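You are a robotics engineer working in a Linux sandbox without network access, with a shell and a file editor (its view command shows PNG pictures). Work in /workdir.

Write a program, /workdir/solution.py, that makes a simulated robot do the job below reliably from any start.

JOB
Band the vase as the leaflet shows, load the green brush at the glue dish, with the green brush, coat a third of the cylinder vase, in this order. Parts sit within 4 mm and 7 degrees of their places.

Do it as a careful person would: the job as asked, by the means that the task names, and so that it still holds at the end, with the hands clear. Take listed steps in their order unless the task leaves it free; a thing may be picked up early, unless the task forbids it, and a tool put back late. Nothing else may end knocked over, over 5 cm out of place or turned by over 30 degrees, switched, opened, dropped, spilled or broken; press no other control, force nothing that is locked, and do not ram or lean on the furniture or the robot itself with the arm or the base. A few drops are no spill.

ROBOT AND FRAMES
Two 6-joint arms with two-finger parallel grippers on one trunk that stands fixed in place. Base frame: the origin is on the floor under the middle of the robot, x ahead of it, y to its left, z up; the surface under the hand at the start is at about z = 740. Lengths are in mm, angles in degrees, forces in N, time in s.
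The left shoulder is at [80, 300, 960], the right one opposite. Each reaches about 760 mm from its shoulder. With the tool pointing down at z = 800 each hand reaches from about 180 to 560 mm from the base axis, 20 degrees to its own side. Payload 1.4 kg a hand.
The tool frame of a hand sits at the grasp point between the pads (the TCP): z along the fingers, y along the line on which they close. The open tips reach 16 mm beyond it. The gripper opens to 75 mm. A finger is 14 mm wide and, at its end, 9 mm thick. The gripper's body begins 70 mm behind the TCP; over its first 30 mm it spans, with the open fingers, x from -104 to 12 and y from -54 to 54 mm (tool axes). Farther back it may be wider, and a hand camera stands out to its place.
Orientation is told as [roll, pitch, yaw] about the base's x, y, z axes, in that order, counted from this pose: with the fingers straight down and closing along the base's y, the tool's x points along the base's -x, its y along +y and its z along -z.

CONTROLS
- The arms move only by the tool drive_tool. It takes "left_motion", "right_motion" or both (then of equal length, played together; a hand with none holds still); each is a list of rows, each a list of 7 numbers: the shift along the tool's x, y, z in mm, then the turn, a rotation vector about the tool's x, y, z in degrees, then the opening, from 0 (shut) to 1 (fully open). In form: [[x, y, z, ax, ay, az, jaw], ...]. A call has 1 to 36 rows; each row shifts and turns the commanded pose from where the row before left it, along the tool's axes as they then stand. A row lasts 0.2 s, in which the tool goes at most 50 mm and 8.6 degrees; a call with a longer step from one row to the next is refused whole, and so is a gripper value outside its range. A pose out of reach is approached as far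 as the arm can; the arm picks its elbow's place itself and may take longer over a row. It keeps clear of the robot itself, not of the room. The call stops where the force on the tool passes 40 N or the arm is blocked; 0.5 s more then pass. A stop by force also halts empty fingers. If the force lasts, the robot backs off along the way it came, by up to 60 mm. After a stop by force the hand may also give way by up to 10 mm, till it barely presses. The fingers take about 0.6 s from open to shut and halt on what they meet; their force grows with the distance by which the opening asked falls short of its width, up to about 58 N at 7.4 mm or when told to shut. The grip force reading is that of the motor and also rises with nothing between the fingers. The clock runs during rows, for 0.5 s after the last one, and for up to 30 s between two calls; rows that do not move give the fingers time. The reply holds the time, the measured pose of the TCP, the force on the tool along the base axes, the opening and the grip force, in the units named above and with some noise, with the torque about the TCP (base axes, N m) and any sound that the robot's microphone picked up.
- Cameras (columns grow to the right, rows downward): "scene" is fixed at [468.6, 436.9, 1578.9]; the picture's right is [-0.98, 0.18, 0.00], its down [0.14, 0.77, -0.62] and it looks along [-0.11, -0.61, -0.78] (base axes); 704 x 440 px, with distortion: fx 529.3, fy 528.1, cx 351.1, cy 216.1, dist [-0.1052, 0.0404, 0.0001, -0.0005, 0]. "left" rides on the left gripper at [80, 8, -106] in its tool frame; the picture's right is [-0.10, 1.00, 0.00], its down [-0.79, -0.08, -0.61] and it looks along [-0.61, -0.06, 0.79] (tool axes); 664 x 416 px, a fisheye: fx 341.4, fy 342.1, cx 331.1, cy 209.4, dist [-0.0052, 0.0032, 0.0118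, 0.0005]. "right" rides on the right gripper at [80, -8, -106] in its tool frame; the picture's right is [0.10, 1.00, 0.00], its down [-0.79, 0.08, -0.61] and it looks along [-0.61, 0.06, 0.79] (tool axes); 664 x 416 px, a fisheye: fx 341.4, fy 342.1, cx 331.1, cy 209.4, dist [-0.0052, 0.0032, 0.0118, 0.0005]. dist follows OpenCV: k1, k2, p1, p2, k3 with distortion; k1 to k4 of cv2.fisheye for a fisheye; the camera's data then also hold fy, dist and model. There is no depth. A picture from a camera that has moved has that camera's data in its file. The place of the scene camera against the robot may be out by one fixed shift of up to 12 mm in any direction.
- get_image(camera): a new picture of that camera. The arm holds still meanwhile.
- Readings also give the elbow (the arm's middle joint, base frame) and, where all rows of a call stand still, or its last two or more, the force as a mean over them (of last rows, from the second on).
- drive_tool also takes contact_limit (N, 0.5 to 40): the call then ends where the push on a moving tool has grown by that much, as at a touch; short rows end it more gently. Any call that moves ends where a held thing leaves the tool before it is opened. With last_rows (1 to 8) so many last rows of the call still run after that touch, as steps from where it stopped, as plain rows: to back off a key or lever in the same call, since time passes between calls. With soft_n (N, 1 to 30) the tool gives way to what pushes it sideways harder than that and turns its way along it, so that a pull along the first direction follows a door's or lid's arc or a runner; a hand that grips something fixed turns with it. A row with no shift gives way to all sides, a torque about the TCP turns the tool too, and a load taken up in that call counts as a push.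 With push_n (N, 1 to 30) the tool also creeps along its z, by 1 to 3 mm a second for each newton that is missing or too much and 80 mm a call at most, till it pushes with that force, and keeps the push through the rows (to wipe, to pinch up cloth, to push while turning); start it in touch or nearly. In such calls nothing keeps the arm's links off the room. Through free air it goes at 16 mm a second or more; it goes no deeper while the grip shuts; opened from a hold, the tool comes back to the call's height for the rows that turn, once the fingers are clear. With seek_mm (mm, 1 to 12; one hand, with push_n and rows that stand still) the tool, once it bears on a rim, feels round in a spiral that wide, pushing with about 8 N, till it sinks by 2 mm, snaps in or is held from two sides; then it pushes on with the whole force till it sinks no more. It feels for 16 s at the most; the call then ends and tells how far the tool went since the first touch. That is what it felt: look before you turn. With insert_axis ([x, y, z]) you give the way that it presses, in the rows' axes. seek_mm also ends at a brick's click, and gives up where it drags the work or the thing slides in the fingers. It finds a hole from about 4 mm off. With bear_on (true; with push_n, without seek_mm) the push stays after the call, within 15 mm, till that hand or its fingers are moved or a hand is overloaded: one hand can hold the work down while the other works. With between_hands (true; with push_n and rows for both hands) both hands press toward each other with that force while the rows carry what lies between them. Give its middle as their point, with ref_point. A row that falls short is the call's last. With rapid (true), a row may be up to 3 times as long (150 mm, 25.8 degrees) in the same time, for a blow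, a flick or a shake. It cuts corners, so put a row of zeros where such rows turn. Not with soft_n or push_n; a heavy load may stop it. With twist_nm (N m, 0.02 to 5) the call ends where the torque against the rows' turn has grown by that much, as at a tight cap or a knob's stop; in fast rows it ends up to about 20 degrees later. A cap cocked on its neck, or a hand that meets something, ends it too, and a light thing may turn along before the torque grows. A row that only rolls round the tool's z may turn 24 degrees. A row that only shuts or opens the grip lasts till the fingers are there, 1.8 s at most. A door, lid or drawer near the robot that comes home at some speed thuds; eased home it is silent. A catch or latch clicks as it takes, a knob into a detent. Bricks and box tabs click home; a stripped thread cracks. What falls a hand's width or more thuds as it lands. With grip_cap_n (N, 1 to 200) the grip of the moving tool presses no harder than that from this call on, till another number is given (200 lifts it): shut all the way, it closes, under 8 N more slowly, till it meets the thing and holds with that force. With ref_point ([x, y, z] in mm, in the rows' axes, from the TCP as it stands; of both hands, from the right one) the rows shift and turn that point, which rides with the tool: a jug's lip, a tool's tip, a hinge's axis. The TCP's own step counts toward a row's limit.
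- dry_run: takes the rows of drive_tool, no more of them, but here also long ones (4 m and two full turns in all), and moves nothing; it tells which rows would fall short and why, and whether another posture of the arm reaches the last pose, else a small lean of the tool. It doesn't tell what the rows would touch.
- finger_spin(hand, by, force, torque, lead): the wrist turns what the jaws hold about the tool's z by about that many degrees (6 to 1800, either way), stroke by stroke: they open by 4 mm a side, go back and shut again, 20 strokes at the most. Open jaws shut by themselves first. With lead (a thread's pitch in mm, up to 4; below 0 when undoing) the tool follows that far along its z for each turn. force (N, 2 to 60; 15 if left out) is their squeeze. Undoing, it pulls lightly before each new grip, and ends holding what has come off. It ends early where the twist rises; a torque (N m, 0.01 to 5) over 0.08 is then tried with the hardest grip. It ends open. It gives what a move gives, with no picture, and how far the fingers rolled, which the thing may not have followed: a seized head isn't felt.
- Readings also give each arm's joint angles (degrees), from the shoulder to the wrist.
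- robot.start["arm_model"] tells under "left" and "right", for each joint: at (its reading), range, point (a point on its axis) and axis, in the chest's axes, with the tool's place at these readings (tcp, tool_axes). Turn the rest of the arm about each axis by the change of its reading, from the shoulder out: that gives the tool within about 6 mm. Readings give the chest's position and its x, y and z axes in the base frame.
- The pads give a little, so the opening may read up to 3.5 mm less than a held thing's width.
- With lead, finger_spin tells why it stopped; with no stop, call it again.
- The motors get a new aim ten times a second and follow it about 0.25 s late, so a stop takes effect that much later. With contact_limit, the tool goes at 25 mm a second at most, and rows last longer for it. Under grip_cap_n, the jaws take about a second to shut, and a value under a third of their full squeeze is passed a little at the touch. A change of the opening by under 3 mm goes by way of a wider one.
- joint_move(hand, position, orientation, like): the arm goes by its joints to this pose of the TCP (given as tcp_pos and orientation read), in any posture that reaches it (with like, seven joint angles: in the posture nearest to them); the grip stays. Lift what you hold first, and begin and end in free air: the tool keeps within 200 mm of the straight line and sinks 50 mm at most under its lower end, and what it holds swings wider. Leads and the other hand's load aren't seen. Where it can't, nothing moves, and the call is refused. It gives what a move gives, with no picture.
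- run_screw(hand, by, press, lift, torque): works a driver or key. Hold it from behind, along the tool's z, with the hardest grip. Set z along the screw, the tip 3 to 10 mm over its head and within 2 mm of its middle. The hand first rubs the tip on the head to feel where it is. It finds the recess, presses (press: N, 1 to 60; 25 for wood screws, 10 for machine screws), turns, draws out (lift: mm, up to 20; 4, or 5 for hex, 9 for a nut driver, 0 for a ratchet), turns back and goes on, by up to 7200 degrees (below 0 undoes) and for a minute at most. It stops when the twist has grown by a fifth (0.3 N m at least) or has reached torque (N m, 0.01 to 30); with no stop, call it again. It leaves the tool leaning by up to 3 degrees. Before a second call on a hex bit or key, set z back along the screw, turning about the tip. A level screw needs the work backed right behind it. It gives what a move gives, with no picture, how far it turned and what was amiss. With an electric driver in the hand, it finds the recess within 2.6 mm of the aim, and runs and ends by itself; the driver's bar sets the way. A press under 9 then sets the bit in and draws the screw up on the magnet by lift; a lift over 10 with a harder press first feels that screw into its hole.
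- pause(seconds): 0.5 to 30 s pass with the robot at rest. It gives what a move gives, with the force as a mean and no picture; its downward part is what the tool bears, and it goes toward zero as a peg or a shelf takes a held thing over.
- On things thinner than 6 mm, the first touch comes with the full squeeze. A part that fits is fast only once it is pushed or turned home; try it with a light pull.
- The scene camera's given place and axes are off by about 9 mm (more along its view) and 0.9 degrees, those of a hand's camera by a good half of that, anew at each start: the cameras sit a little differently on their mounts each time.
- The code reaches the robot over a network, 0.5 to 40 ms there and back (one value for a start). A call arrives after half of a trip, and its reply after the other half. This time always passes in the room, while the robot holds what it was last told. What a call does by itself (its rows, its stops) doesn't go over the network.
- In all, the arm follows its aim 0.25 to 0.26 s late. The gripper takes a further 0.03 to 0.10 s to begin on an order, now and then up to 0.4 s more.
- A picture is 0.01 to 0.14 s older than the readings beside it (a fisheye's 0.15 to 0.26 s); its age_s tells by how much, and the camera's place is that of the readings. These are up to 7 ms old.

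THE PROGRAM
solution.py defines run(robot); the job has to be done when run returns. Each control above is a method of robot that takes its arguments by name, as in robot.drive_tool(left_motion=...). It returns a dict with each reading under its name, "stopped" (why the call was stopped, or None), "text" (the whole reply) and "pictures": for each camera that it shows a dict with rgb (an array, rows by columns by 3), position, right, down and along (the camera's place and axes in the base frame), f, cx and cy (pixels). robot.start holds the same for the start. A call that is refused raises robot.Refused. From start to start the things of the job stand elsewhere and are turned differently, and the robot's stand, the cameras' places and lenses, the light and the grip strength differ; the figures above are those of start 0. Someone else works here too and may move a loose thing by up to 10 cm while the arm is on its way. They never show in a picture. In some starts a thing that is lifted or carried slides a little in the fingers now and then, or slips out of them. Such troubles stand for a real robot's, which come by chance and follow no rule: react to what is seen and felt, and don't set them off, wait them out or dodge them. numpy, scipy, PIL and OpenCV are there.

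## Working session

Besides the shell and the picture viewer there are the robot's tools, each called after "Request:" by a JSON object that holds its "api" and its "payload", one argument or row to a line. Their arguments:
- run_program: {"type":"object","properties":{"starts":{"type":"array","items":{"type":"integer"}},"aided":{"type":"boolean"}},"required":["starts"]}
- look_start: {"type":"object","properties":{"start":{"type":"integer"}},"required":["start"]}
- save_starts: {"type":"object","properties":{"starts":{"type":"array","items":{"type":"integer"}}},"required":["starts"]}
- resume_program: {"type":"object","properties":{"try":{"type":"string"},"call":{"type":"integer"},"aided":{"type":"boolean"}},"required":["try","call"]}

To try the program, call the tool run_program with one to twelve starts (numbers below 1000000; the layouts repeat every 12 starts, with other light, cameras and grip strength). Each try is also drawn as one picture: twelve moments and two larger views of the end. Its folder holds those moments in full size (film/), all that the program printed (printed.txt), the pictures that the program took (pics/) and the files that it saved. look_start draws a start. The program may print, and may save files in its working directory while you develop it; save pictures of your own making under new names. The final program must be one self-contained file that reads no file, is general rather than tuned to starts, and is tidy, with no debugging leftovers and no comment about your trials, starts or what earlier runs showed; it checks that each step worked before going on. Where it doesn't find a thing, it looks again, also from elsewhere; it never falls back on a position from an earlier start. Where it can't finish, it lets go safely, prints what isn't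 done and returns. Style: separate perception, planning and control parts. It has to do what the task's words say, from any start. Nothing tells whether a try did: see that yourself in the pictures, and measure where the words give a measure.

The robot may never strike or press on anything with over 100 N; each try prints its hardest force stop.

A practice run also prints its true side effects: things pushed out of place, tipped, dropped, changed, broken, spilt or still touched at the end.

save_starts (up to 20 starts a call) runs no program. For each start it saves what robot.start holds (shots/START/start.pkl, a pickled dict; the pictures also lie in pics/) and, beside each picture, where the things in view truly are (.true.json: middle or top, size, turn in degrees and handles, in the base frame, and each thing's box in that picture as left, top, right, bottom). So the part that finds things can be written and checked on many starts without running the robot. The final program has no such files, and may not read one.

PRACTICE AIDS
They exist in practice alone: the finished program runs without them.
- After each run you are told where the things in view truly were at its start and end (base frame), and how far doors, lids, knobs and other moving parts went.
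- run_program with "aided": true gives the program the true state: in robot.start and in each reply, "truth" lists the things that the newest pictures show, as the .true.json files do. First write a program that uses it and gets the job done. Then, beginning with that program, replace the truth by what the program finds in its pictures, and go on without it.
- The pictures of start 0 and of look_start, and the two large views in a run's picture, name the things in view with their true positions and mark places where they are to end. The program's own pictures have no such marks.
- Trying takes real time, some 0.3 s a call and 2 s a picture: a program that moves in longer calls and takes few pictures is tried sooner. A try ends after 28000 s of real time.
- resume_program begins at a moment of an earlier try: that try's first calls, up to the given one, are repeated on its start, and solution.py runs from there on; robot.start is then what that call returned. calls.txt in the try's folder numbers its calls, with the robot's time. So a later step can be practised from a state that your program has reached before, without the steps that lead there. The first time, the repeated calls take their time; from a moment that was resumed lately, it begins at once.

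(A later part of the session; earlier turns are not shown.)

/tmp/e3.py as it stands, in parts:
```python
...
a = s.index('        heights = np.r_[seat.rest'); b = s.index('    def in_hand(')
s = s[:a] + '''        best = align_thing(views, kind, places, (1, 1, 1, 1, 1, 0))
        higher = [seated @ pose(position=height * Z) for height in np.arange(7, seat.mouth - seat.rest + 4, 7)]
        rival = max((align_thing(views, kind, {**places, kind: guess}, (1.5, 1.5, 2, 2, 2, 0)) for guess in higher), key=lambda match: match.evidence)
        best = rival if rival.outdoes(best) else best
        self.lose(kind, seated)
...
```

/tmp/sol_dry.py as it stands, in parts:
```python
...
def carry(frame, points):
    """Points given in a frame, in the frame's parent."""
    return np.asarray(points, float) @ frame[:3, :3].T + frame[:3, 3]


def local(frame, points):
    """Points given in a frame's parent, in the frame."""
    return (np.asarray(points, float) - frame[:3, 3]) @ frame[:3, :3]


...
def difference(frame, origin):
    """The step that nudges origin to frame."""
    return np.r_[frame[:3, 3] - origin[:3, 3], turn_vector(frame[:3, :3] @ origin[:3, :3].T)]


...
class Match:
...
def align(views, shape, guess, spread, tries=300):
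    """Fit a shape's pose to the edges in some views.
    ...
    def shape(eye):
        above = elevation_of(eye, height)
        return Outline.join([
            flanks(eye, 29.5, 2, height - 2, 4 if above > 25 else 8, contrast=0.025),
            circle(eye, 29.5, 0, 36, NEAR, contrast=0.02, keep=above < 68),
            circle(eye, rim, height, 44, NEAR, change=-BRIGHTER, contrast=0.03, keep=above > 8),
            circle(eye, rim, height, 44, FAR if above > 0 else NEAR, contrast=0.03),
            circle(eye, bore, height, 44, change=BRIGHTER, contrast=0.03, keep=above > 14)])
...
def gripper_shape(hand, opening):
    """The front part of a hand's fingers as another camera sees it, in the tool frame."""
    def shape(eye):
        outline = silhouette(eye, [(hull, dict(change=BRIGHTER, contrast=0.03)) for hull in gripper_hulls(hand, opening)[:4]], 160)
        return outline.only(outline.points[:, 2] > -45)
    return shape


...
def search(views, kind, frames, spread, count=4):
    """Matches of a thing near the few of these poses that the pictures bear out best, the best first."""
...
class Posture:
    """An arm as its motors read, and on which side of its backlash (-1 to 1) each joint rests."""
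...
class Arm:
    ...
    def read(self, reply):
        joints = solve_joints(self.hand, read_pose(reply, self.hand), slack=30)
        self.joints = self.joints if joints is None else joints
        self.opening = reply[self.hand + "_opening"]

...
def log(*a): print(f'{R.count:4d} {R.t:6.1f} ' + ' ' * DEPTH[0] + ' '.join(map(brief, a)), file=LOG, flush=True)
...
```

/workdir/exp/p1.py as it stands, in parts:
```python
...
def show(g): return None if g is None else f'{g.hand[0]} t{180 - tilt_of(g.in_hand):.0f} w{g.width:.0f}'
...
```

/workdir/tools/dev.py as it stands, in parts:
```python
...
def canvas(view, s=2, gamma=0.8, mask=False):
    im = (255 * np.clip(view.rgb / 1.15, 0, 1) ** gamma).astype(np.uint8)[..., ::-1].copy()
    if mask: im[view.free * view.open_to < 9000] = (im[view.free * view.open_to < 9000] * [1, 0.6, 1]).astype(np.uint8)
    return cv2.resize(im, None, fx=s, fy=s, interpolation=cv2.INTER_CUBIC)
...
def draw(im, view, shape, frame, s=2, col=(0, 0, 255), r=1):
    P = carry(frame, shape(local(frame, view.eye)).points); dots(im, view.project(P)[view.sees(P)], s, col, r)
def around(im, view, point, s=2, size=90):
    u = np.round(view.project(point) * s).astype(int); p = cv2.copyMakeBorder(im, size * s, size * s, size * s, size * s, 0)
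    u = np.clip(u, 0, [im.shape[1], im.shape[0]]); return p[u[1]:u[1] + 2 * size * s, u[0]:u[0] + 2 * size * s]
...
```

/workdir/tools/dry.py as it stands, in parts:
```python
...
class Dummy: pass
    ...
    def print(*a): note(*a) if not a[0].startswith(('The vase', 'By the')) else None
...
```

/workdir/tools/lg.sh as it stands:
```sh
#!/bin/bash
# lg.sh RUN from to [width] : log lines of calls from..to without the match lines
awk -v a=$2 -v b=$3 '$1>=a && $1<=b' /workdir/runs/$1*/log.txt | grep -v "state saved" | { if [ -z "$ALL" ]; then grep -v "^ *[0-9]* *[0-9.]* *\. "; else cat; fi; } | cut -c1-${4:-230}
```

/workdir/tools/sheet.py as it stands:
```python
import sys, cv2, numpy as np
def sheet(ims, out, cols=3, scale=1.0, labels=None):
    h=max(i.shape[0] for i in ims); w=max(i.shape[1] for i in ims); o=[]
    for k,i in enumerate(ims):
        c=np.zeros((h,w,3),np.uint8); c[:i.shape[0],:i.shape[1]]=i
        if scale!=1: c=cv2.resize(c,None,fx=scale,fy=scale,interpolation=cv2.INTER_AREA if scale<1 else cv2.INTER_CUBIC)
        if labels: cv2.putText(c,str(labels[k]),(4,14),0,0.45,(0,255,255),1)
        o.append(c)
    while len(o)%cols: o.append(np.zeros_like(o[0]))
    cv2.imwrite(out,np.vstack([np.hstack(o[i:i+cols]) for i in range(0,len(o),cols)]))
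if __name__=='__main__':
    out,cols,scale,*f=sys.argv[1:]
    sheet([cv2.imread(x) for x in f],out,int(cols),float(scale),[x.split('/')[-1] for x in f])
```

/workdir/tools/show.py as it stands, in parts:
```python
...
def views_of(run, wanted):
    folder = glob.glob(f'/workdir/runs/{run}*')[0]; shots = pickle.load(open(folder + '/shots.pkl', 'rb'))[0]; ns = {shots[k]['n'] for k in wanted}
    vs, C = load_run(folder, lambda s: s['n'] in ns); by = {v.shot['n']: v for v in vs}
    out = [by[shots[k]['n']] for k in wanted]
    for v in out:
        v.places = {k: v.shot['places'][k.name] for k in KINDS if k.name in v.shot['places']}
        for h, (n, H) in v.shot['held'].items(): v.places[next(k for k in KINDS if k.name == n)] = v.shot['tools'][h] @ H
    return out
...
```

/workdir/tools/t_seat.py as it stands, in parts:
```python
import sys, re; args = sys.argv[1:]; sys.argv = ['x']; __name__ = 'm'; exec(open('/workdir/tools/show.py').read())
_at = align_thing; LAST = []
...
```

```bash
cd /workdir; for s in 73 74 75 76 78 79 80 82 83; do echo -n "$s fail: "; grep -B40 "bristles are not" runs/036_start$s/log.txt | grep "look right\|bristles are not" | grep -B1 "bristles" | grep -o "V[0-9]*" | tr '\n' ' '; echo; done; python tools/show.py 036_start83 /tmp/a.png 2 200 85:brush:40 101:brush:40 ; python tools/show.py 036_start75 /tmp/b.png 2 200 52:brush:40; python tools/show.py 036_start73 /tmp/c.png 2 200 89:brush:40 93:brush:40; python tools/show.py 036_start79 /tmp/d.png 2 200 63:brush:40; python - <<'EOF'
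import cv2, numpy as np
ims=[cv2.imread(f'/tmp/{n}.png') for n in 'abcd']
print([i.shape for i in ims])
H=max(i.shape[0] for i in ims)
ims=[cv2.copyMakeBorder(i,0,H-i.shape[0],0,0,0) for i in ims]
r1=np.hstack(ims[:2]); r2=np.hstack(ims[2:]); W=max(r1.shape[1],r2.shape[1])
cv2.imwrite('/tmp/e.png',np.vstack([cv2.copyMakeBorder(r,0,0,0,W-r.shape[1],0) for r in (r1,r2)]))
EOF
ALL=1 tools/lg.sh 036_start75 133 136 200
```

```text
73 fail: V56 V89 V93 
74 fail: V135 V154 
75 fail: V52 
76 fail: V134 V154 
78 fail: V69 V73 V77 
79 fail: V63 V103 
80 fail: V156 
82 fail: V106 
83 fail: V56 V58 V60 V81 V83 V85 V101 
[(1600, 800, 3), (800, 800, 3), (1600, 800, 3), (800, 800, 3)]
 133  284.0  look left V51 glas:[458.0, 54.0, 780.0]t0 cyli:[458.0, 55.0, 870.0]t0 gree:[397.0, -88.0, 878.0]t92
 133  284.0   . (V51) brush M(<401.1,-91.9,877.6 t88.8 y-48> s0.75 n47)
 133  284.0  in_hand (V51) brush <359.3,-45.8,891.9 t67.8 y131> <-10.9,-0.1,62.9 t89.8 y-179> (1.50 1.00 0.00 1.50 3.00 2.00) = <-10.3,-0.0,63.0 t89.7 y-180>
 135  287.6  look right V52
 135  287.6 PRINT Setback in 'see how the brush sits in the fingers': the bristles are not to be seen.
 135  287.6 > recover
```

View /tmp/e.png

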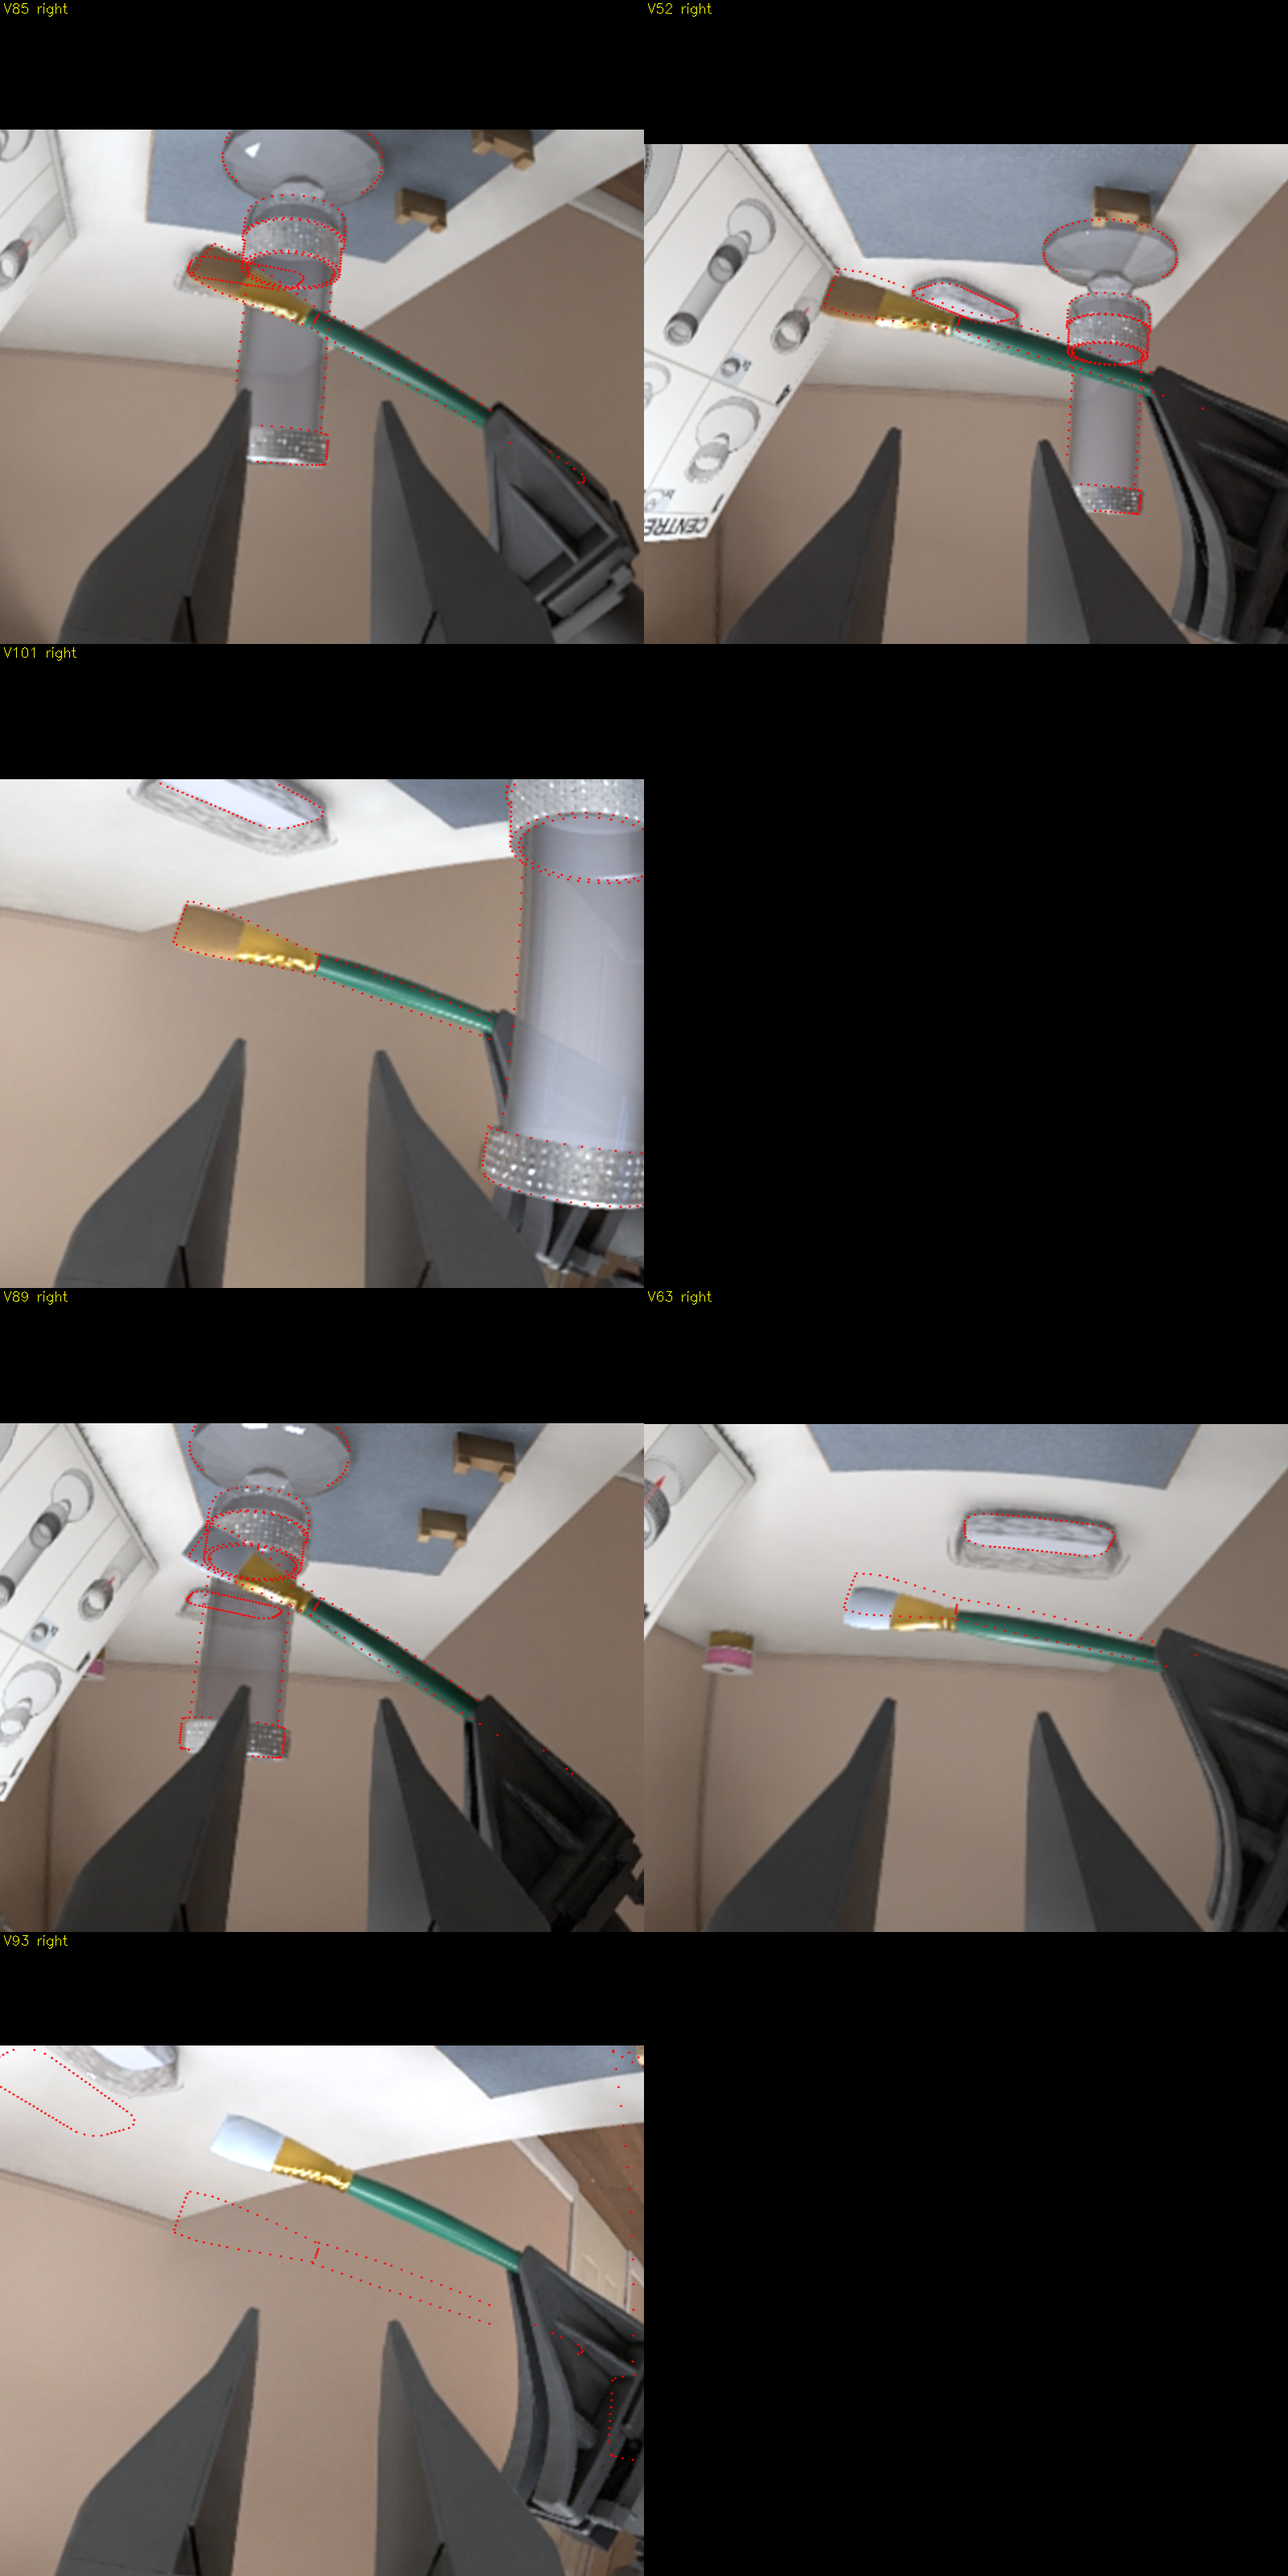

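```bash
cd /workdir; cat src/30_view.py | sed -n 1,273p; cat tools/dev.py
```

```text
# ======================================================================================
# Perception: pictures and outlines
# ======================================================================================

OPPONENT = np.array([[0.33, 0.45, 0.22], [-0.9, 0.0, 0.9], [-0.5, 1.0, -0.5]], np.float32)
ANY, BRIGHTER, BLUER, GREENER = np.zeros(3), X, Y, Z
PIXEL_SPREAD, CHANCE_SUPPORT = 1.0, 0.2


class View:
    """One picture, with its camera's lens and pose and the gradients that outlines are matched to."""

    def __init__(self, picture):
        left, _, right = np.linalg.svd(np.column_stack([picture["right"], picture["down"], picture["along"]]))
        self.given = pose(left @ right, picture["position"])
        self.pose, self.posture = self.given, None
        self.focal = np.array([picture["f"], picture.get("fy", picture["f"])])
        self.centre = np.array([picture["cx"], picture["cy"]])
        self.lens = np.r_[picture.get("dist", []), np.zeros(5)]
        self.fisheye = picture.get("model") == "fisheye"
        rgb = np.asarray(picture["rgb"], np.float32)
        self.height, self.width = rgb.shape[:2]
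        brightness = rgb.min(axis=2)
        low, high = np.percentile(brightness, [86, 98])
        bright = rgb[(brightness >= low) & (brightness <= high)]
        unclipped = bright[bright.max(axis=1) < 252]
        self.white = np.maximum(np.median(unclipped if len(unclipped) > 500 else bright, axis=0), 20)
        self.rgb = cv2.GaussianBlur(rgb / self.white, (0, 0), 0.5)
        self.colour = self.rgb @ OPPONENT.T
        self.colour[..., 1:] = cv2.GaussianBlur(self.colour[..., 1:], (0, 0), 0.9)
        gain = 1 / (8 * np.sqrt(np.maximum(cv2.blur(self.colour[..., 0], (7, 7)), 0.15)))[..., None]
        self.dx = cv2.Sobel(self.colour, cv2.CV_32F, 1, 0) * gain
        self.dy = cv2.Sobel(self.colour, cv2.CV_32F, 0, 1) * gain
        self.free = np.zeros((self.height, self.width), np.uint8)
        self.free[2:-2, 2:-2] = 1
        self.open_to = np.full((self.height, self.width), 9999, np.float32)

    @property
    def eye(self):
        return self.pose[:3, 3]

    def project(self, points):
        """Pixels of points in the base frame; points out of the lens's field go far outside."""
        p = local(self.pose, points)
        across = np.hypot(p[..., 0], p[..., 1]) + 1e-9
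        angle = np.arctan2(across, p[..., 2])
        k = self.lens
        if self.fisheye:
            a = np.minimum(angle, 1.35) ** 2
            plane = p[..., :2] * (angle * (1 + a * (k[0] + a * (k[1] + a * (k[2] + a * k[3])))) / across)[..., None]
        else:
            plane = p[..., :2] * (np.tan(np.minimum(angle, 1.1)) / across)[..., None]
            x, y = plane[..., 0], plane[..., 1]
            r = x * x + y * y
            skew = np.stack([2 * k[2] * x * y + k[3] * (r + 2 * x * x), k[2] * (r + 2 * y * y) + 2 * k[3] * x * y], -1)
            r = np.minimum(r, 1.0)
            plane = plane * (1 + r * (k[0] + r * (k[1] + r * k[4])))[..., None] + skew
        return plane * self.focal + self.centre

    def rays(self, pixels):
        """Unit directions, in the base frame, in which these pixels look."""
        plane = (np.asarray(pixels, float) - self.centre) / self.focal
        bent = np.linalg.norm(plane, axis=-1) + 1e-9
        true, k = bent, self.lens
        for _ in range(8):
            a = true * true
            true = bent / (1 + a * (k[0] + a * (k[1] + (a * (k[2] + a * k[3]) if self.fisheye else a * k[4]))))
        angle = true if self.fisheye else np.arctan(true)
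        ray = np.concatenate([plane * (np.sin(angle) / bent)[..., None], np.cos(angle)[..., None]], -1)
        return ray @ self.pose[:3, :3].T

    def on_level(self, pixels, z):
        rays = self.rays(pixels)
        return self.eye + rays * ((z - self.eye[2]) / np.minimum(rays[..., 2], -1e-3))[..., None]

    def sample(self, image, pixels, smooth=True):
        """Values of an image of this view at pixels of any shape; zero outside of it."""
        flat = np.asarray(pixels, np.float32).reshape(-1, 2)
        count = len(flat)
        grid = np.zeros((count // 1024 + 1, 1024, 2), np.float32)
        grid.reshape(-1, 2)[:count] = flat
        values = cv2.remap(image, grid, None, cv2.INTER_LINEAR if smooth else cv2.INTER_NEAREST)
        return values.reshape(grid.size // 2, -1)[:count].reshape(np.shape(pixels)[:-1] + image.shape[2:])

    def sees(self, points, pixels=None):
        pixels = self.project(points) if pixels is None else pixels
        offsets = points - self.eye
        return self.sample(self.open_to * self.free, pixels, smooth=False) ** 2 > dot(offsets, offsets)

    def hide(self, points, margin=2):
        """Mark what a convex body covers as not to be looked at."""
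        pixels = np.clip(self.project(points), -2000, 2000)
        hull = cv2.convexHull(np.round(pixels).astype(np.int32))
        cv2.fillConvexPoly(self.free, hull, 0)
        cv2.polylines(self.free, [hull], True, 0, 2 * margin + 1)

    def hide_behind_balls(self, balls):
        """Mark what lies behind some balls (x, y, z, radius) as not in sight."""
        seen = local(self.pose, balls[:, :3])
        distances = np.linalg.norm(seen, axis=1)
        radii = 1.15 * self.focal[0] * balls[:, 3] / (distances if self.fisheye else seen[:, 2]) + 1
        pixels = self.project(balls[:, :3])
        for k in np.argsort(-distances):
            if seen[k, 2] > balls[k, 3]:
                cv2.circle(self.open_to, np.round(pixels[k]).astype(int).tolist(), round(radii[k]), float(distances[k]), -1)

    def hide_behind_boxes(self, boxes):
        """Mark what lies behind some boxes as not in sight."""
        rays = self.rays(np.mgrid[1.5:self.width:4, 1.5:self.height:4].T)
        for box in boxes:
            origin, ways = local(box.frame, self.eye), rays @ box.frame[:3, :3] + 1e-9
            walls = np.array([-box.half - origin, box.half - origin])[:, None, None] / ways
            entering, leaving = walls.min(0).max(-1), walls.max(0).min(-1)
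            distances = np.where((entering > 0) & (entering < leaving), entering, 9999).astype(np.float32)
            self.open_to = np.minimum(self.open_to, cv2.resize(distances, self.free.shape[::-1], interpolation=cv2.INTER_NEAREST))

    def edge_strength(self, pixels, normals, change):
        """How much of an edge lies across the normals: of the given change of colour, or of any if that is zero."""
        dx, dy = self.sample(self.dx, pixels), self.sample(self.dy, pixels)
        nx, ny = normals[..., :1].astype(np.float32), normals[..., 1:].astype(np.float32)
        across, along = dx * nx + dy * ny, dy * nx - dx * ny
        any_change = np.sqrt(dot(across, across)) - 0.7 * np.sqrt(dot(along, along))
        this_change = dot(across, change) - 0.7 * np.abs(dot(along, change))
        strength = np.where(change.any(axis=-1), this_change, any_change)
        return np.maximum(strength, 0) * self.sample(self.free, pixels, smooth=False)


@dataclass
class Outline:
    """Points on a thing's visible edges, in its own frame.

    `change` is how the colour changes toward the side that `outward` points to, and `contrast` is
    the edge strength from which an edge counts as half sure."""
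    points: np.ndarray
    tangents: np.ndarray
    outward: np.ndarray
    change: np.ndarray
    contrast: np.ndarray

    @staticmethod
    def of(points, tangents, outward, change=ANY, contrast=0.015, keep=True):
        count = len(points)
        parts = [np.broadcast_to(v, (count, 3)) for v in (points, tangents, outward, change)]
        parts.append(np.broadcast_to(contrast, count))
        return Outline(*(part[np.broadcast_to(keep, count)] for part in parts))

    @staticmethod
    def line(a, b, count, outward, **style):
        share = (np.arange(count)[:, None] + 0.5) / count
        a, b = np.asarray(a, float), np.asarray(b, float)
        return Outline.of(a + (b - a) * share, unit(b - a), outward, **style)

    @staticmethod
    def join(outlines):
        return Outline(*(np.concatenate(parts) for parts in zip(*(vars(o).values() for o in outlines))))

    def only(self, keep):
        return Outline(*(part[keep] for part in vars(self).values()))

    def at(self, frame):
        rotation = frame[:3, :3].T
        return replace(self, points=carry(frame, self.points), tangents=self.tangents @ rotation, outward=self.outward @ rotation)

    def in_view(self, view, frame):
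        """The points' places, their pixels, and the picture's outward normals there."""
        points = carry(frame, self.points)
        pixels = view.project(points)
        along = unit(view.project(points + 0.5 * self.tangents @ frame[:3, :3].T) - pixels)
        normals = np.stack([along[:, 1], -along[:, 0]], axis=1)
        beyond = view.project(points + 0.5 * self.outward @ frame[:3, :3].T) - pixels
        return points, pixels, normals * np.where((beyond * normals).sum(1) < 0, -1, 1)[:, None]


@dataclass
class Match:
    """A pose fitted to pictures: `support` is the share of the seen outline that met an edge."""
    pose: np.ndarray
    support: float = 0.0
    seen: int = 0
    information: np.ndarray = field(default_factory=lambda: np.zeros((6, 6)))

    @property
    def evidence(self):
        """How many more outline points met an edge than would by chance; it ranks rival poses of one thing."""
        return (self.support - CHANCE_SUPPORT) * self.seen

    @property
    def merit(self):
        """How far the match stands out from chance."""
        return self.evidence / math.sqrt(self.seen + 1e-9)

    def outdoes(self, other):
        return self.evidence > 1.1 * max(other.evidence, 0) + 1.5

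    def covariance_at(self, point, prior):
        """How uncertain the fit leaves a point of the thing."""
        about = transport(self.pose[:3, 3], point)[:3]
        return about @ np.linalg.solve(np.eye(6) + prior @ self.information / PIXEL_SPREAD ** 2, prior) @ about.T


def edges_near(view, outline, frame, covariance, peaks=5):
    """For each outline point: its pixel shift per step of the frame, and the edges along its normal."""
    points, pixels, normals = outline.in_view(view, frame)
    slope = np.stack([((view.project(points + 0.2 * axis) - pixels) * normals).sum(1) for axis in (X, Y, Z)], 1) / 0.2
    jacobian = np.c_[slope, np.cross(points - frame[:3, 3], slope) * RAD]
    visible = view.sees(points, pixels)
    jacobian, pixels, normals, outline = jacobian[visible], pixels[visible], normals[visible], outline.only(visible)
    if not visible.any():
        return jacobian, np.zeros((0, peaks)), np.zeros((0, peaks))
    reach = np.clip(2.5 * np.sqrt(np.einsum("ni,ij,nj->n", jacobian, covariance, jacobian)) + 2, 3, 60)
    offsets = np.arange(-math.ceil(reach.max()), math.ceil(reach.max()) + 0.5)
    probes = pixels[:, None] + offsets[:, None] * normals[:, None]
    tangents = normals[:, None, ::-1] * [1, -1]
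    profile = sum(view.edge_strength(probes + side * tangents, normals[:, None], outline.change[:, None])
                  for side in (-1, 0, 1)) / 3
    before, here, after = profile[:, :-2], profile[:, 1:-1], profile[:, 2:]
    places = offsets[1:-1] + 0.5 * (before - after) / np.minimum(before - 2 * here + after, -1e-9)
    crest = (here >= before) & (here > after) & (np.abs(offsets[1:-1]) <= reach[:, None])
    sureness = crest * here ** 2 / (here ** 2 + outline.contrast[:, None] ** 2)
    best = np.argsort(-sureness, axis=1)[:, :peaks]
    sureness = np.take_along_axis(sureness, best, 1)
    return jacobian, np.where(sureness > 0, np.take_along_axis(places, best, 1), 0), sureness


def best_step(jacobian, places, sureness, mean, covariance, tries):
    """The step, near `mean`, that lays most outline points on edges. Also gives each point's weight."""
    precision = np.linalg.inv(covariance)
    draws = np.random.default_rng(0).standard_normal((tries, 6)) @ np.linalg.cholesky(covariance).T
    steps = np.vstack([np.zeros(6), mean, mean + draws])
    spread = float(np.sqrt(np.einsum("ni,ij,nj->n", jacobian, covariance, jacobian).mean()))
    widths = np.geomspace(max(spread / 3, 1.0) if tries else 1.0, 0.6, 7)
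    for width, kept in zip(widths, (60, 30, 15, 8, 4, 2, 1)):
        for _ in range(2):
            gaps = places - (steps @ jacobian.T)[..., None]
            votes = sureness * np.exp(-0.5 * np.minimum((gaps / width) ** 2, 40))
            pick = votes.argmax(2)[..., None]
            weights = np.take_along_axis(votes, pick, 2)[..., 0]
            cost = 0.5 * np.einsum("ki,ij,kj->k", steps - mean, precision, steps - mean)
            order = np.argsort(cost - weights.sum(1))[:kept]
            weights, aims = weights[order], places[np.arange(len(places)), pick[order, :, 0]]
            normal = np.einsum("kn,ni,nj->kij", weights / width ** 2, jacobian, jacobian, optimize=True) + precision
            right = (weights * aims / width ** 2) @ jacobian + precision @ mean
            steps = np.linalg.solve(normal, right[..., None])[..., 0]
    return steps[0], weights[0]


def align(views, shape, guess, spread, tries=300):
    """Fit a shape's pose to the edges in some views.

    shape(eye) gives the Outline as seen from a point in the shape's frame. spread is the guess's
    uncertainty: six standard deviations or their covariance."""
    covariance = np.diag(np.square(spread)) if np.ndim(spread) == 1 else spread
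    covariance = covariance + 1e-6 * np.eye(6)
    match = Match(guess)
    for scale, draws in ((1.0, tries), (0.1, tries // 3), (0.0, 0)):
        frame = match.pose
        found = [edges_near(v, shape(local(frame, v.eye)), frame, covariance * scale) for v in views]
        jacobian, places, sureness = (np.concatenate(part) for part in zip(*found))
        if len(jacobian) < 8:
            return Match(guess)
        step, weights = best_step(jacobian, places, sureness, difference(guess, frame), covariance, draws)
        match = Match(nudged(frame, step), float(weights.mean()), len(weights), (jacobian.T * weights) @ jacobian)
    return match



def spread_about(pivot, spread, frame):
    """Covariance of a frame that shifts and turns with these standard deviations in a pivot's frame."""
    about = transport(pivot[:3, 3], frame[:3, 3]) @ np.kron(np.eye(2), pivot[:3, :3])
    return about @ np.diag(np.square(spread)) @ about.T


import glob, pickle, json, sys, time, os
for f in sorted(glob.glob('/workdir/src/*.py')): exec(compile(open(f).read(), f, 'exec'))
sys.path.insert(0, '/workdir/tools')
from sheet import sheet
np.set_printoptions(precision=2, suppress=True, linewidth=200)
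def load_start(i): return pickle.load(open(f'/workdir/shots/{i}/start.pkl', 'rb'))
def start_truth(i):
    th = {}
    for c in ['scene', 'left', 'right']:
        for k in range(i % 12, 32, 12):
            for t in json.load(open(f'/workdir/shots/{k}/pics/000_{c}.true.json'))['things']: th[t['name']] = t
    return th
def canvas(view, s=2, gamma=0.8, mask=False):
    im = (255 * np.clip(view.rgb / 1.15, 0, 1) ** gamma).astype(np.uint8)[..., ::-1].copy()
    if mask: im[view.free * view.open_to < 9000] = (im[view.free * view.open_to < 9000] * [1, 0.6, 1]).astype(np.uint8)
    return cv2.resize(im, None, fx=s, fy=s, interpolation=cv2.INTER_CUBIC)
def dots(im, px, s=2, col=(0, 0, 255), r=1):
    for u in px:
        if abs(u).max() < 3000: cv2.circle(im, tuple(np.round(((u + 0.5) * s - 0.5) * 8).astype(int)), int(r * 8), col, -1, cv2.LINE_AA, 3)
def draw(im, view, shape, frame, s=2, col=(0, 0, 255), r=1):
    P = carry(frame, shape(local(frame, view.eye)).points); dots(im, view.project(P)[view.sees(P)], s, col, r)
def around(im, view, point, s=2, size=90):
    u = np.round(view.project(point) * s).astype(int); p = cv2.copyMakeBorder(im, size * s, size * s, size * s, size * s, 0)
    u = np.clip(u, 0, [im.shape[1], im.shape[0]]); return p[u[1]:u[1] + 2 * size * s, u[0]:u[0] + 2 * size * s]
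def fit_mount(view, hand, opening):
    view.pose = nominal_mount(hand); T = transport(view.eye, np.zeros(3))
    m = align([view], finger_shape(hand, opening), pose(), T @ np.diag(np.square([4.5, 3.5, 5, .3, .05, .3])) @ T.T, 800)
    view.pose = view.given
    return inverse(m.pose) @ nominal_mount(hand), m.support
def mask_hand(view, hand, mount, opening):
    tool = view.pose @ inverse(mount)
    for hull in gripper_hulls(hand, opening): view.hide(carry(tool, hull))
def fit_params(make, p, groups, sig, rounds=4, width=(2, 1.2, 0.8, 0.7, 0.7, 0.7, 0.7, 0.7)):
    """make(p)->shape; groups: list of [views, pose, spread]; joint fit of shape parameters."""
    p = np.array(p, float); p0 = p.copy(); n = len(p); sig = np.broadcast_to(sig, n)
    for it in range(rounds):
        H = np.diag(1 / sig ** 2.); bb = (p0 - p) / sig ** 2; sup = []; poses = []
        for views, guess, spread in groups:
            cov = np.diag(np.square(spread)) if np.ndim(spread) == 1 else spread
            m = align(views, make(p), guess, cov, 100); sup.append(m.support); poses.append(m.pose); A = []; y = []
            for v in views:
                eye = local(m.pose, v.eye); out = make(p)(eye); pts, px, nr = out.in_view(v, m.pose); vis = v.sees(pts)
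                if vis.sum() < 3: continue
                J, pl, su = edges_near(v, out, m.pose, np.zeros((6, 6))); vote = su * np.exp(-.5 * (pl / width[it]) ** 2); j = vote.argmax(1); w = np.sqrt(vote.max(1)); r = pl[np.arange(len(j)), j]
                try: Jp = np.stack([((v.project(carry(m.pose, make(p + 1e-4 * e)(eye).points)) - px) * nr).sum(1)[vis] / 1e-4 for e in np.eye(n)], 1)
                except ValueError: continue
                A.append(np.c_[Jp, J] * w[:, None]); y.append(r * w)
            if not A: continue
            A = np.vstack(A); y = np.concatenate(y); N = A.T @ A / .6 ** 2; b = A.T @ y / .6 ** 2; P = np.linalg.inv(cov + 1e-6 * np.eye(6)); N[n:, n:] += P; b[n:] -= P @ difference(m.pose, guess)
            K = N[:n, n:] @ np.linalg.inv(N[n:, n:]); H += N[:n, :n] - K @ N[n:, :n]; bb += b[:n] - K @ b[n:]
        p = p + np.linalg.solve(H, bb); print(it, 'support', np.percentile(sup, [0, 10, 50, 90]), p)
    return p, poses

NAMES = dict(pedestal='pedestal', vase='cylinder vase', wide='wide', lipped='lipped', brush='green brush', dish='dish', leaflet='leaflet', board='project board')
def pick_truth(truths, n):
    return next((t for k, t in truths.items() if NAMES[n] in k), None)
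def load_pic(path):
    p = json.load(open(path[:-4] + '.json')); p['rgb'] = cv2.imread(path)[..., ::-1]; return p
def load_run(folder, only=None):
    """views of a rig run, with poses, masks and the truth restated in the run's own gauge"""
    shots, log, cal = pickle.load(open(folder + '/shots.pkl', 'rb')); C = Calibration(); vars(C).update(cal)
    files = sorted(f for f in glob.glob(folder + '/pics/*.png') if not os.path.basename(f).startswith('000_'))[-len(shots):]
    truths = {}; out = []
    for s in shots[::-1]:
        for t in s['truth'] or []: truths[t['name']] = t
    for s, f in zip(shots, files):
        for t in s['truth'] or []: truths[t['name']] = t
        if only and not only(s): continue
        v = View(load_pic(f)); v.pose = s['pose']; v.shot = s; v.label = s['label']; v.cam = s['cam']; v.file = f; v.truths = dict(truths); v.cal = C; v.posture = None if s['cam'] == 'scene' else Posture(**s['postures'][s['cam']])
        for h in HANDS:
            P = Posture(**s['postures'][h])
            if h == s['cam']:
                for hull in gripper_hulls(h, P.opening): v.hide(carry(s['tools'][h], hull))
            else: v.hide_behind_balls(body_balls(C.frames(h, P.joints), hand_balls(h, P.opening)))
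        v.hide_behind_boxes(TRUNK[:3])
        out.append(v)
    return out, C
def true_pose(v, n):
    """upright pose of a thing's centre in the gauge of the run"""
    B = pick_truth(v.truths, 'board'); t = pick_truth(v.truths, n)
    G = v.cal.board @ inverse(flat_pose(*B['centre'][:2], BOARD_Z, B['yaw']))
    return G @ flat_pose(*t['centre'], t['yaw']), t['tilt']
```

```bash
cd /workdir; cat > tools/t_side.py <<'EOF'
__name__ = 'x'; exec(open('/workdir/tools/show.py').read())
import re
def side_views(run):
    folder = glob.glob(f'/workdir/runs/{run}*')[0]; lines = open(folder + '/log.txt').read().splitlines(); out = []; ex = False
    for l in lines:
        if '> examine' in l: ex = True
        m = re.search(r'look right V(\d+)', l)
        if m and ex: out.append(int(m.group(1))); ex = False
        if 'Setback' in l: ex = False
    return views_of(run, out) if out else [], out
if len(sys.argv) > 1 and sys.argv[0].endswith('t_side.py'):
  tiles = []
  for run in sys.argv[1:]:
    for v, n in zip(*side_views(run)):
        tool = v.shot['tools']['left']; P = Posture(**v.shot['postures']['left']); sh = gripper_shape('left', P.opening)
        m = align([v], sh, tool, (5, 5, 5, 0.6, 0.6, 0.6), 600)
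        print(run, n, f's{m.support:.2f} n{m.seen}', difference(m.pose, tool)[:3], 'eye', local(tool, v.eye).round())
        if m.support < 0.36:
            im = canvas(v, 3, 0.6); draw(im, v, sh, m.pose, 3, (0, 0, 255), 1); im = around(im, v, carry(tool, -15 * Z), 3, 62).copy(); cv2.putText(im, f'{run[-2:]} V{n}', (4, 16), 0, 0.55, (0, 255, 255), 1); tiles.append(im)
  tiles = tiles[:16]; tiles += [tiles[0] * 0] * (-len(tiles) % 4)
  cv2.imwrite('/tmp/a.png', np.vstack([np.hstack(tiles[k:k + 4]) for k in range(0, len(tiles), 4)]))
EOF
python tools/t_side.py 036_start73 036_start74 036_start75 036_start78 036_start79 036_start80 036_start81 036_start82 036_start83
```

```text
036_start73 56 s0.01 n37 [-0.38 -0.6  -1.97] eye [ -98. -234.  120.]
036_start73 58 s0.63 n33 [ 0.03 -0.34  0.01] eye [ -31. -253.   81.]
036_start73 63 s0.54 n34 [ 1.88 -0.2  -1.38] eye [-106. -231.   67.]
036_start73 84 s0.58 n33 [ 3.06  0.59 -2.13] eye [-110. -232.   59.]
036_start73 89 s0.56 n33 [ 1.8  -0.14 -2.03] eye [-105. -233.   57.]
036_start73 93 s0.12 n39 [-0.27 -0.71 -2.42] eye [-112. -232.  100.]
036_start73 97 s0.58 n34 [ 2.04 -0.75 -1.08] eye [-145. -214.   64.]
036_start73 110 s0.62 n36 [-0.19 -0.16  0.54] eye [-159. -207.   54.]
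036_start73 115 s0.56 n35 [ 1.37 -1.86 -0.59] eye [-164. -207.   57.]
036_start73 120 s0.59 n35 [ 0.93 -2.01 -0.95] eye [-155. -208.   53.]
036_start73 133 s0.61 n39 [ 1.98 -1.64 -0.45] eye [-156. -210.   60.]
036_start74 58 s0.74 n28 [-1.46  0.52  3.28] eye [ -62. -242.   45.]
036_start74 63 s0.73 n27 [-1.61  0.83  3.17] eye [ -64. -237.   52.]
036_start74 76 s0.58 n36 [ 5.06 -0.69 -1.84] eye [-145. -211.   28.]
036_start74 81 s0.48 n26 [ 5.47 -1.37 -2.69] eye [-151. -200.   22.]
036_start74 88 s0.43 n26 [ 4.9  -2.06 -1.6 ] eye [-175. -184.   14.]
036_start74 97 s0.55 n30 [ 1.88 -3.42 -0.56] eye [-222. -123.   -7.]
036_start74 112 s0.92 n21 [-2.28  1.95  1.68] eye [ -53. -241.   47.]
036_start74 117 s0.70 n29 [-1.36  1.19  2.28] eye [ -58. -242.   65.]
036_start74 130 s0.54 n34 [ 2.32 -3.07  0.03] eye [ 135. -192.   85.]
036_start74 135 s0.54 n19 [ 1.85 -1.37  0.01] eye [  81. -224.   75.]
036_start74 139 s0.43 n33 [ 1.3  -3.44  2.01] eye [  58. -234.  114.]
036_start74 149 s0.52 n21 [1.37 0.1  1.1 ] eye [  78. -227.  115.]
036_start74 154 s0.38 n17 [1.21 0.04 0.57] eye [  90. -216.  122.]
036_start74 156 s0.63 n25 [ 1.19  0.07 -1.04] eye [  67. -228.   85.]
036_start75 52 s0.42 n27 [ 4.79 -0.99 -0.21] eye [ -93. -237.   66.]
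036_start75 54 s0.58 n34 [ 3.08 -1.95 -0.89] eye [-123. -226.   65.]
036_start75 59 s0.60 n30 [ 2.5  -3.05 -0.93] eye [-127. -221.   62.]
036_start75 72 s0.50 n37 [ 1.17 -0.42 -0.92] eye [-137. -218.   50.]
036_start75 77 s0.56 n36 [ 0.66 -1.16 -1.21] eye [-152. -208.   53.]
036_start75 89 s0.64 n39 [ 2.11 -2.91 -1.39] eye [-140. -217.   49.]
036_start78 64 s0.61 n38 [4.47 0.83 0.66] eye [ -64. -239.  135.]
036_start78 69 s0.00 n0 [0. 0. 0.] eye [   6. -241.  137.]
036_start78 73 s0.57 n17 [ 0.12 -0.15 -0.34] eye [  12. -247.   85.]
036_start78 77 s0.27 n19 [2.63 0.64 4.13] eye [  75. -219.   47.]
036_start78 93 s0.59 n39 [ 4.06 -0.23  1.01] eye [ -64. -242.  128.]
036_start78 98 s0.51 n26 [ 4.01  0.58 -0.42] eye [ -65. -241.  121.]
036_start78 111 s0.51 n30 [0.13 0.49 1.19] eye [-168. -201.  105.]
036_start78 116 s0.48 n26 [-0.49  0.07  2.01] eye [-172. -197.  104.]
036_start78 127 s0.58 n39 [-0.15 -5.24  1.41] eye [-227. -153.   67.]
036_start78 133 s0.51 n35 [ 2.02  0.95 -0.77] eye [-125. -232.  100.]
036_start78 146 s0.53 n36 [0.15 0.34 0.3 ] eye [-219. -139.   99.]
036_start78 151 s0.52 n25 [-0.37  0.8   1.  ] eye [-226. -128.  102.]
036_start79 58 s0.71 n24 [-0.4   0.94  3.31] eye [ -55. -224.   -6.]
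036_start79 63 s0.72 n20 [-0.38  0.71  2.94] eye [ -59. -227.  -10.]
036_start79 67 s0.47 n28 [ 2.9   1.99 -0.74] eye [ -76. -243.   67.]
036_start79 80 s0.54 n34 [3.26 1.54 0.06] eye [-108. -228.   55.]
036_start79 85 s0.52 n38 [ 1.59 -4.49  3.17] eye [ -50. -247.   65.]
036_start79 98 s0.58 n31 [3.28 1.23 0.15] eye [-125. -224.   47.]
036_start79 103 s0.69 n11 [ 4.16  0.66 -1.92] eye [-124. -221.   50.]
036_start79 107 s0.64 n28 [ 0.11 -4.3   3.25] eye [ -86. -213.  -23.]
036_start79 111 s0.70 n36 [ 0.05 -4.42  2.91] eye [ -83. -216.  -17.]
036_start79 116 s0.68 n36 [-0.35 -5.18  2.97] eye [ -80. -215.  -19.]
036_start79 129 s0.71 n35 [ 0.52 -3.48  2.68] eye [ -91. -210.  -24.]
036_start80 88 s0.40 n37 [ 4.55  1.02 -2.84] eye [-109. -230.  126.]
036_start80 93 s0.40 n37 [ 7.06 -0.8  -3.44] eye [-100. -237.  110.]
036_start80 99 s0.55 n25 [3.61 1.73 1.41] eye [-111. -235.  105.]
036_start80 103 s0.50 n36 [ 2.14 -4.48  0.95] eye [ -58. -254.  107.]
036_start80 119 s0.41 n23 [1.71 0.68 3.27] eye [-172. -201.  104.]
036_start80 124 s0.45 n21 [0.94 0.01 3.25] eye [-164. -205.  105.]
036_start80 133 s0.43 n22 [ 1.36 -0.53  3.3 ] eye [-196. -176.   99.]
036_start80 140 s0.59 n33 [1.74 0.16 2.6 ] eye [-202. -173.   95.]
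036_start80 145 s0.41 n22 [ 2.28 -0.99  4.97] eye [-219. -152.   81.]
036_start80 151 s0.44 n29 [ 1.31 -0.86  3.15] eye [-237. -138.   70.]
036_start80 156 s0.34 n24 [1.23 0.03 3.12] eye [-246. -126.   67.]
036_start80 160 s0.40 n24 [ 1.24 -0.92  2.28] eye [-265. -164.   19.]
036_start80 165 s0.42 n23 [ 0.64 -0.74  2.15] eye [-268. -163.   20.]
036_start81 52 s0.49 n27 [4.76 0.15 1.35] eye [-101. -235.  118.]
036_start81 57 s0.62 n40 [-0.09 -1.22 -2.66] eye [-174. -199.   93.]
036_start81 64 s0.59 n39 [ 1.4  -2.79  0.76] eye [-198. -174.   89.]
036_start81 73 s0.56 n41 [ 2.51 -2.18  1.51] eye [-230. -144.   87.]
036_start81 78 s0.51 n33 [ 1.3  -3.07  1.5 ] eye [-220. -152.   88.]
036_start81 90 s0.62 n40 [ 1.29 -2.48 -0.17] eye [-217. -158.   73.]
036_start81 95 s0.52 n37 [ 0.62 -3.28 -0.05] eye [-226. -151.   73.]
036_start81 108 s0.57 n40 [ 1.81 -2.32  1.87] eye [-226. -145.   86.]
036_start82 83 s0.46 n29 [ 3.49  0.34 -0.01] eye [ -83. -235.   65.]
036_start82 88 s0.43 n28 [ 3.92 -0.07  0.58] eye [ -89. -235.   65.]
036_start82 101 s0.43 n38 [3.58 3.52 3.46] eye [-108. -229.   55.]
036_start82 106 s0.50 n20 [3.37 1.62 1.21] eye [-107. -232.   60.]
036_start82 110 s0.56 n34 [ 4.96 -1.82  1.02] eye [-142. -214.   73.]
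036_start82 123 s0.61 n39 [ 5.62 -3.36  0.58] eye [-149. -215.   55.]
036_start82 128 s0.60 n38 [ 4.6  -2.64  0.32] eye [-153. -212.   54.]
036_start82 133 s0.55 n34 [ 5.08 -2.18 -0.1 ] eye [-158. -210.   47.]
036_start82 146 s0.56 n35 [ 5.2   0.2  -0.89] eye [-162. -208.   55.]
036_start83 56 s0.29 n30 [-1.    0.7   0.59] eye [ -78. -236.  141.]
036_start83 58 s0.48 n28 [0.71 0.05 0.03] eye [ -92. -240.   83.]
036_start83 60 s0.21 n38 [ 1.54 -1.52 -3.07] eye [  12. -296.   68.]
036_start83 81 s0.33 n18 [ 1.1  -0.07  0.92] eye [  61. -228.  157.]
036_start83 83 s0.22 n28 [ 1.66  0.05 -3.25] eye [  79. -281.   72.]
036_start83 85 s0.59 n23 [ 0.58 -0.73 -0.09] eye [  59. -241.   87.]
036_start83 101 s0.26 n33 [ 1.96  0.   -0.75] eye [ -77. -239.  132.]
```

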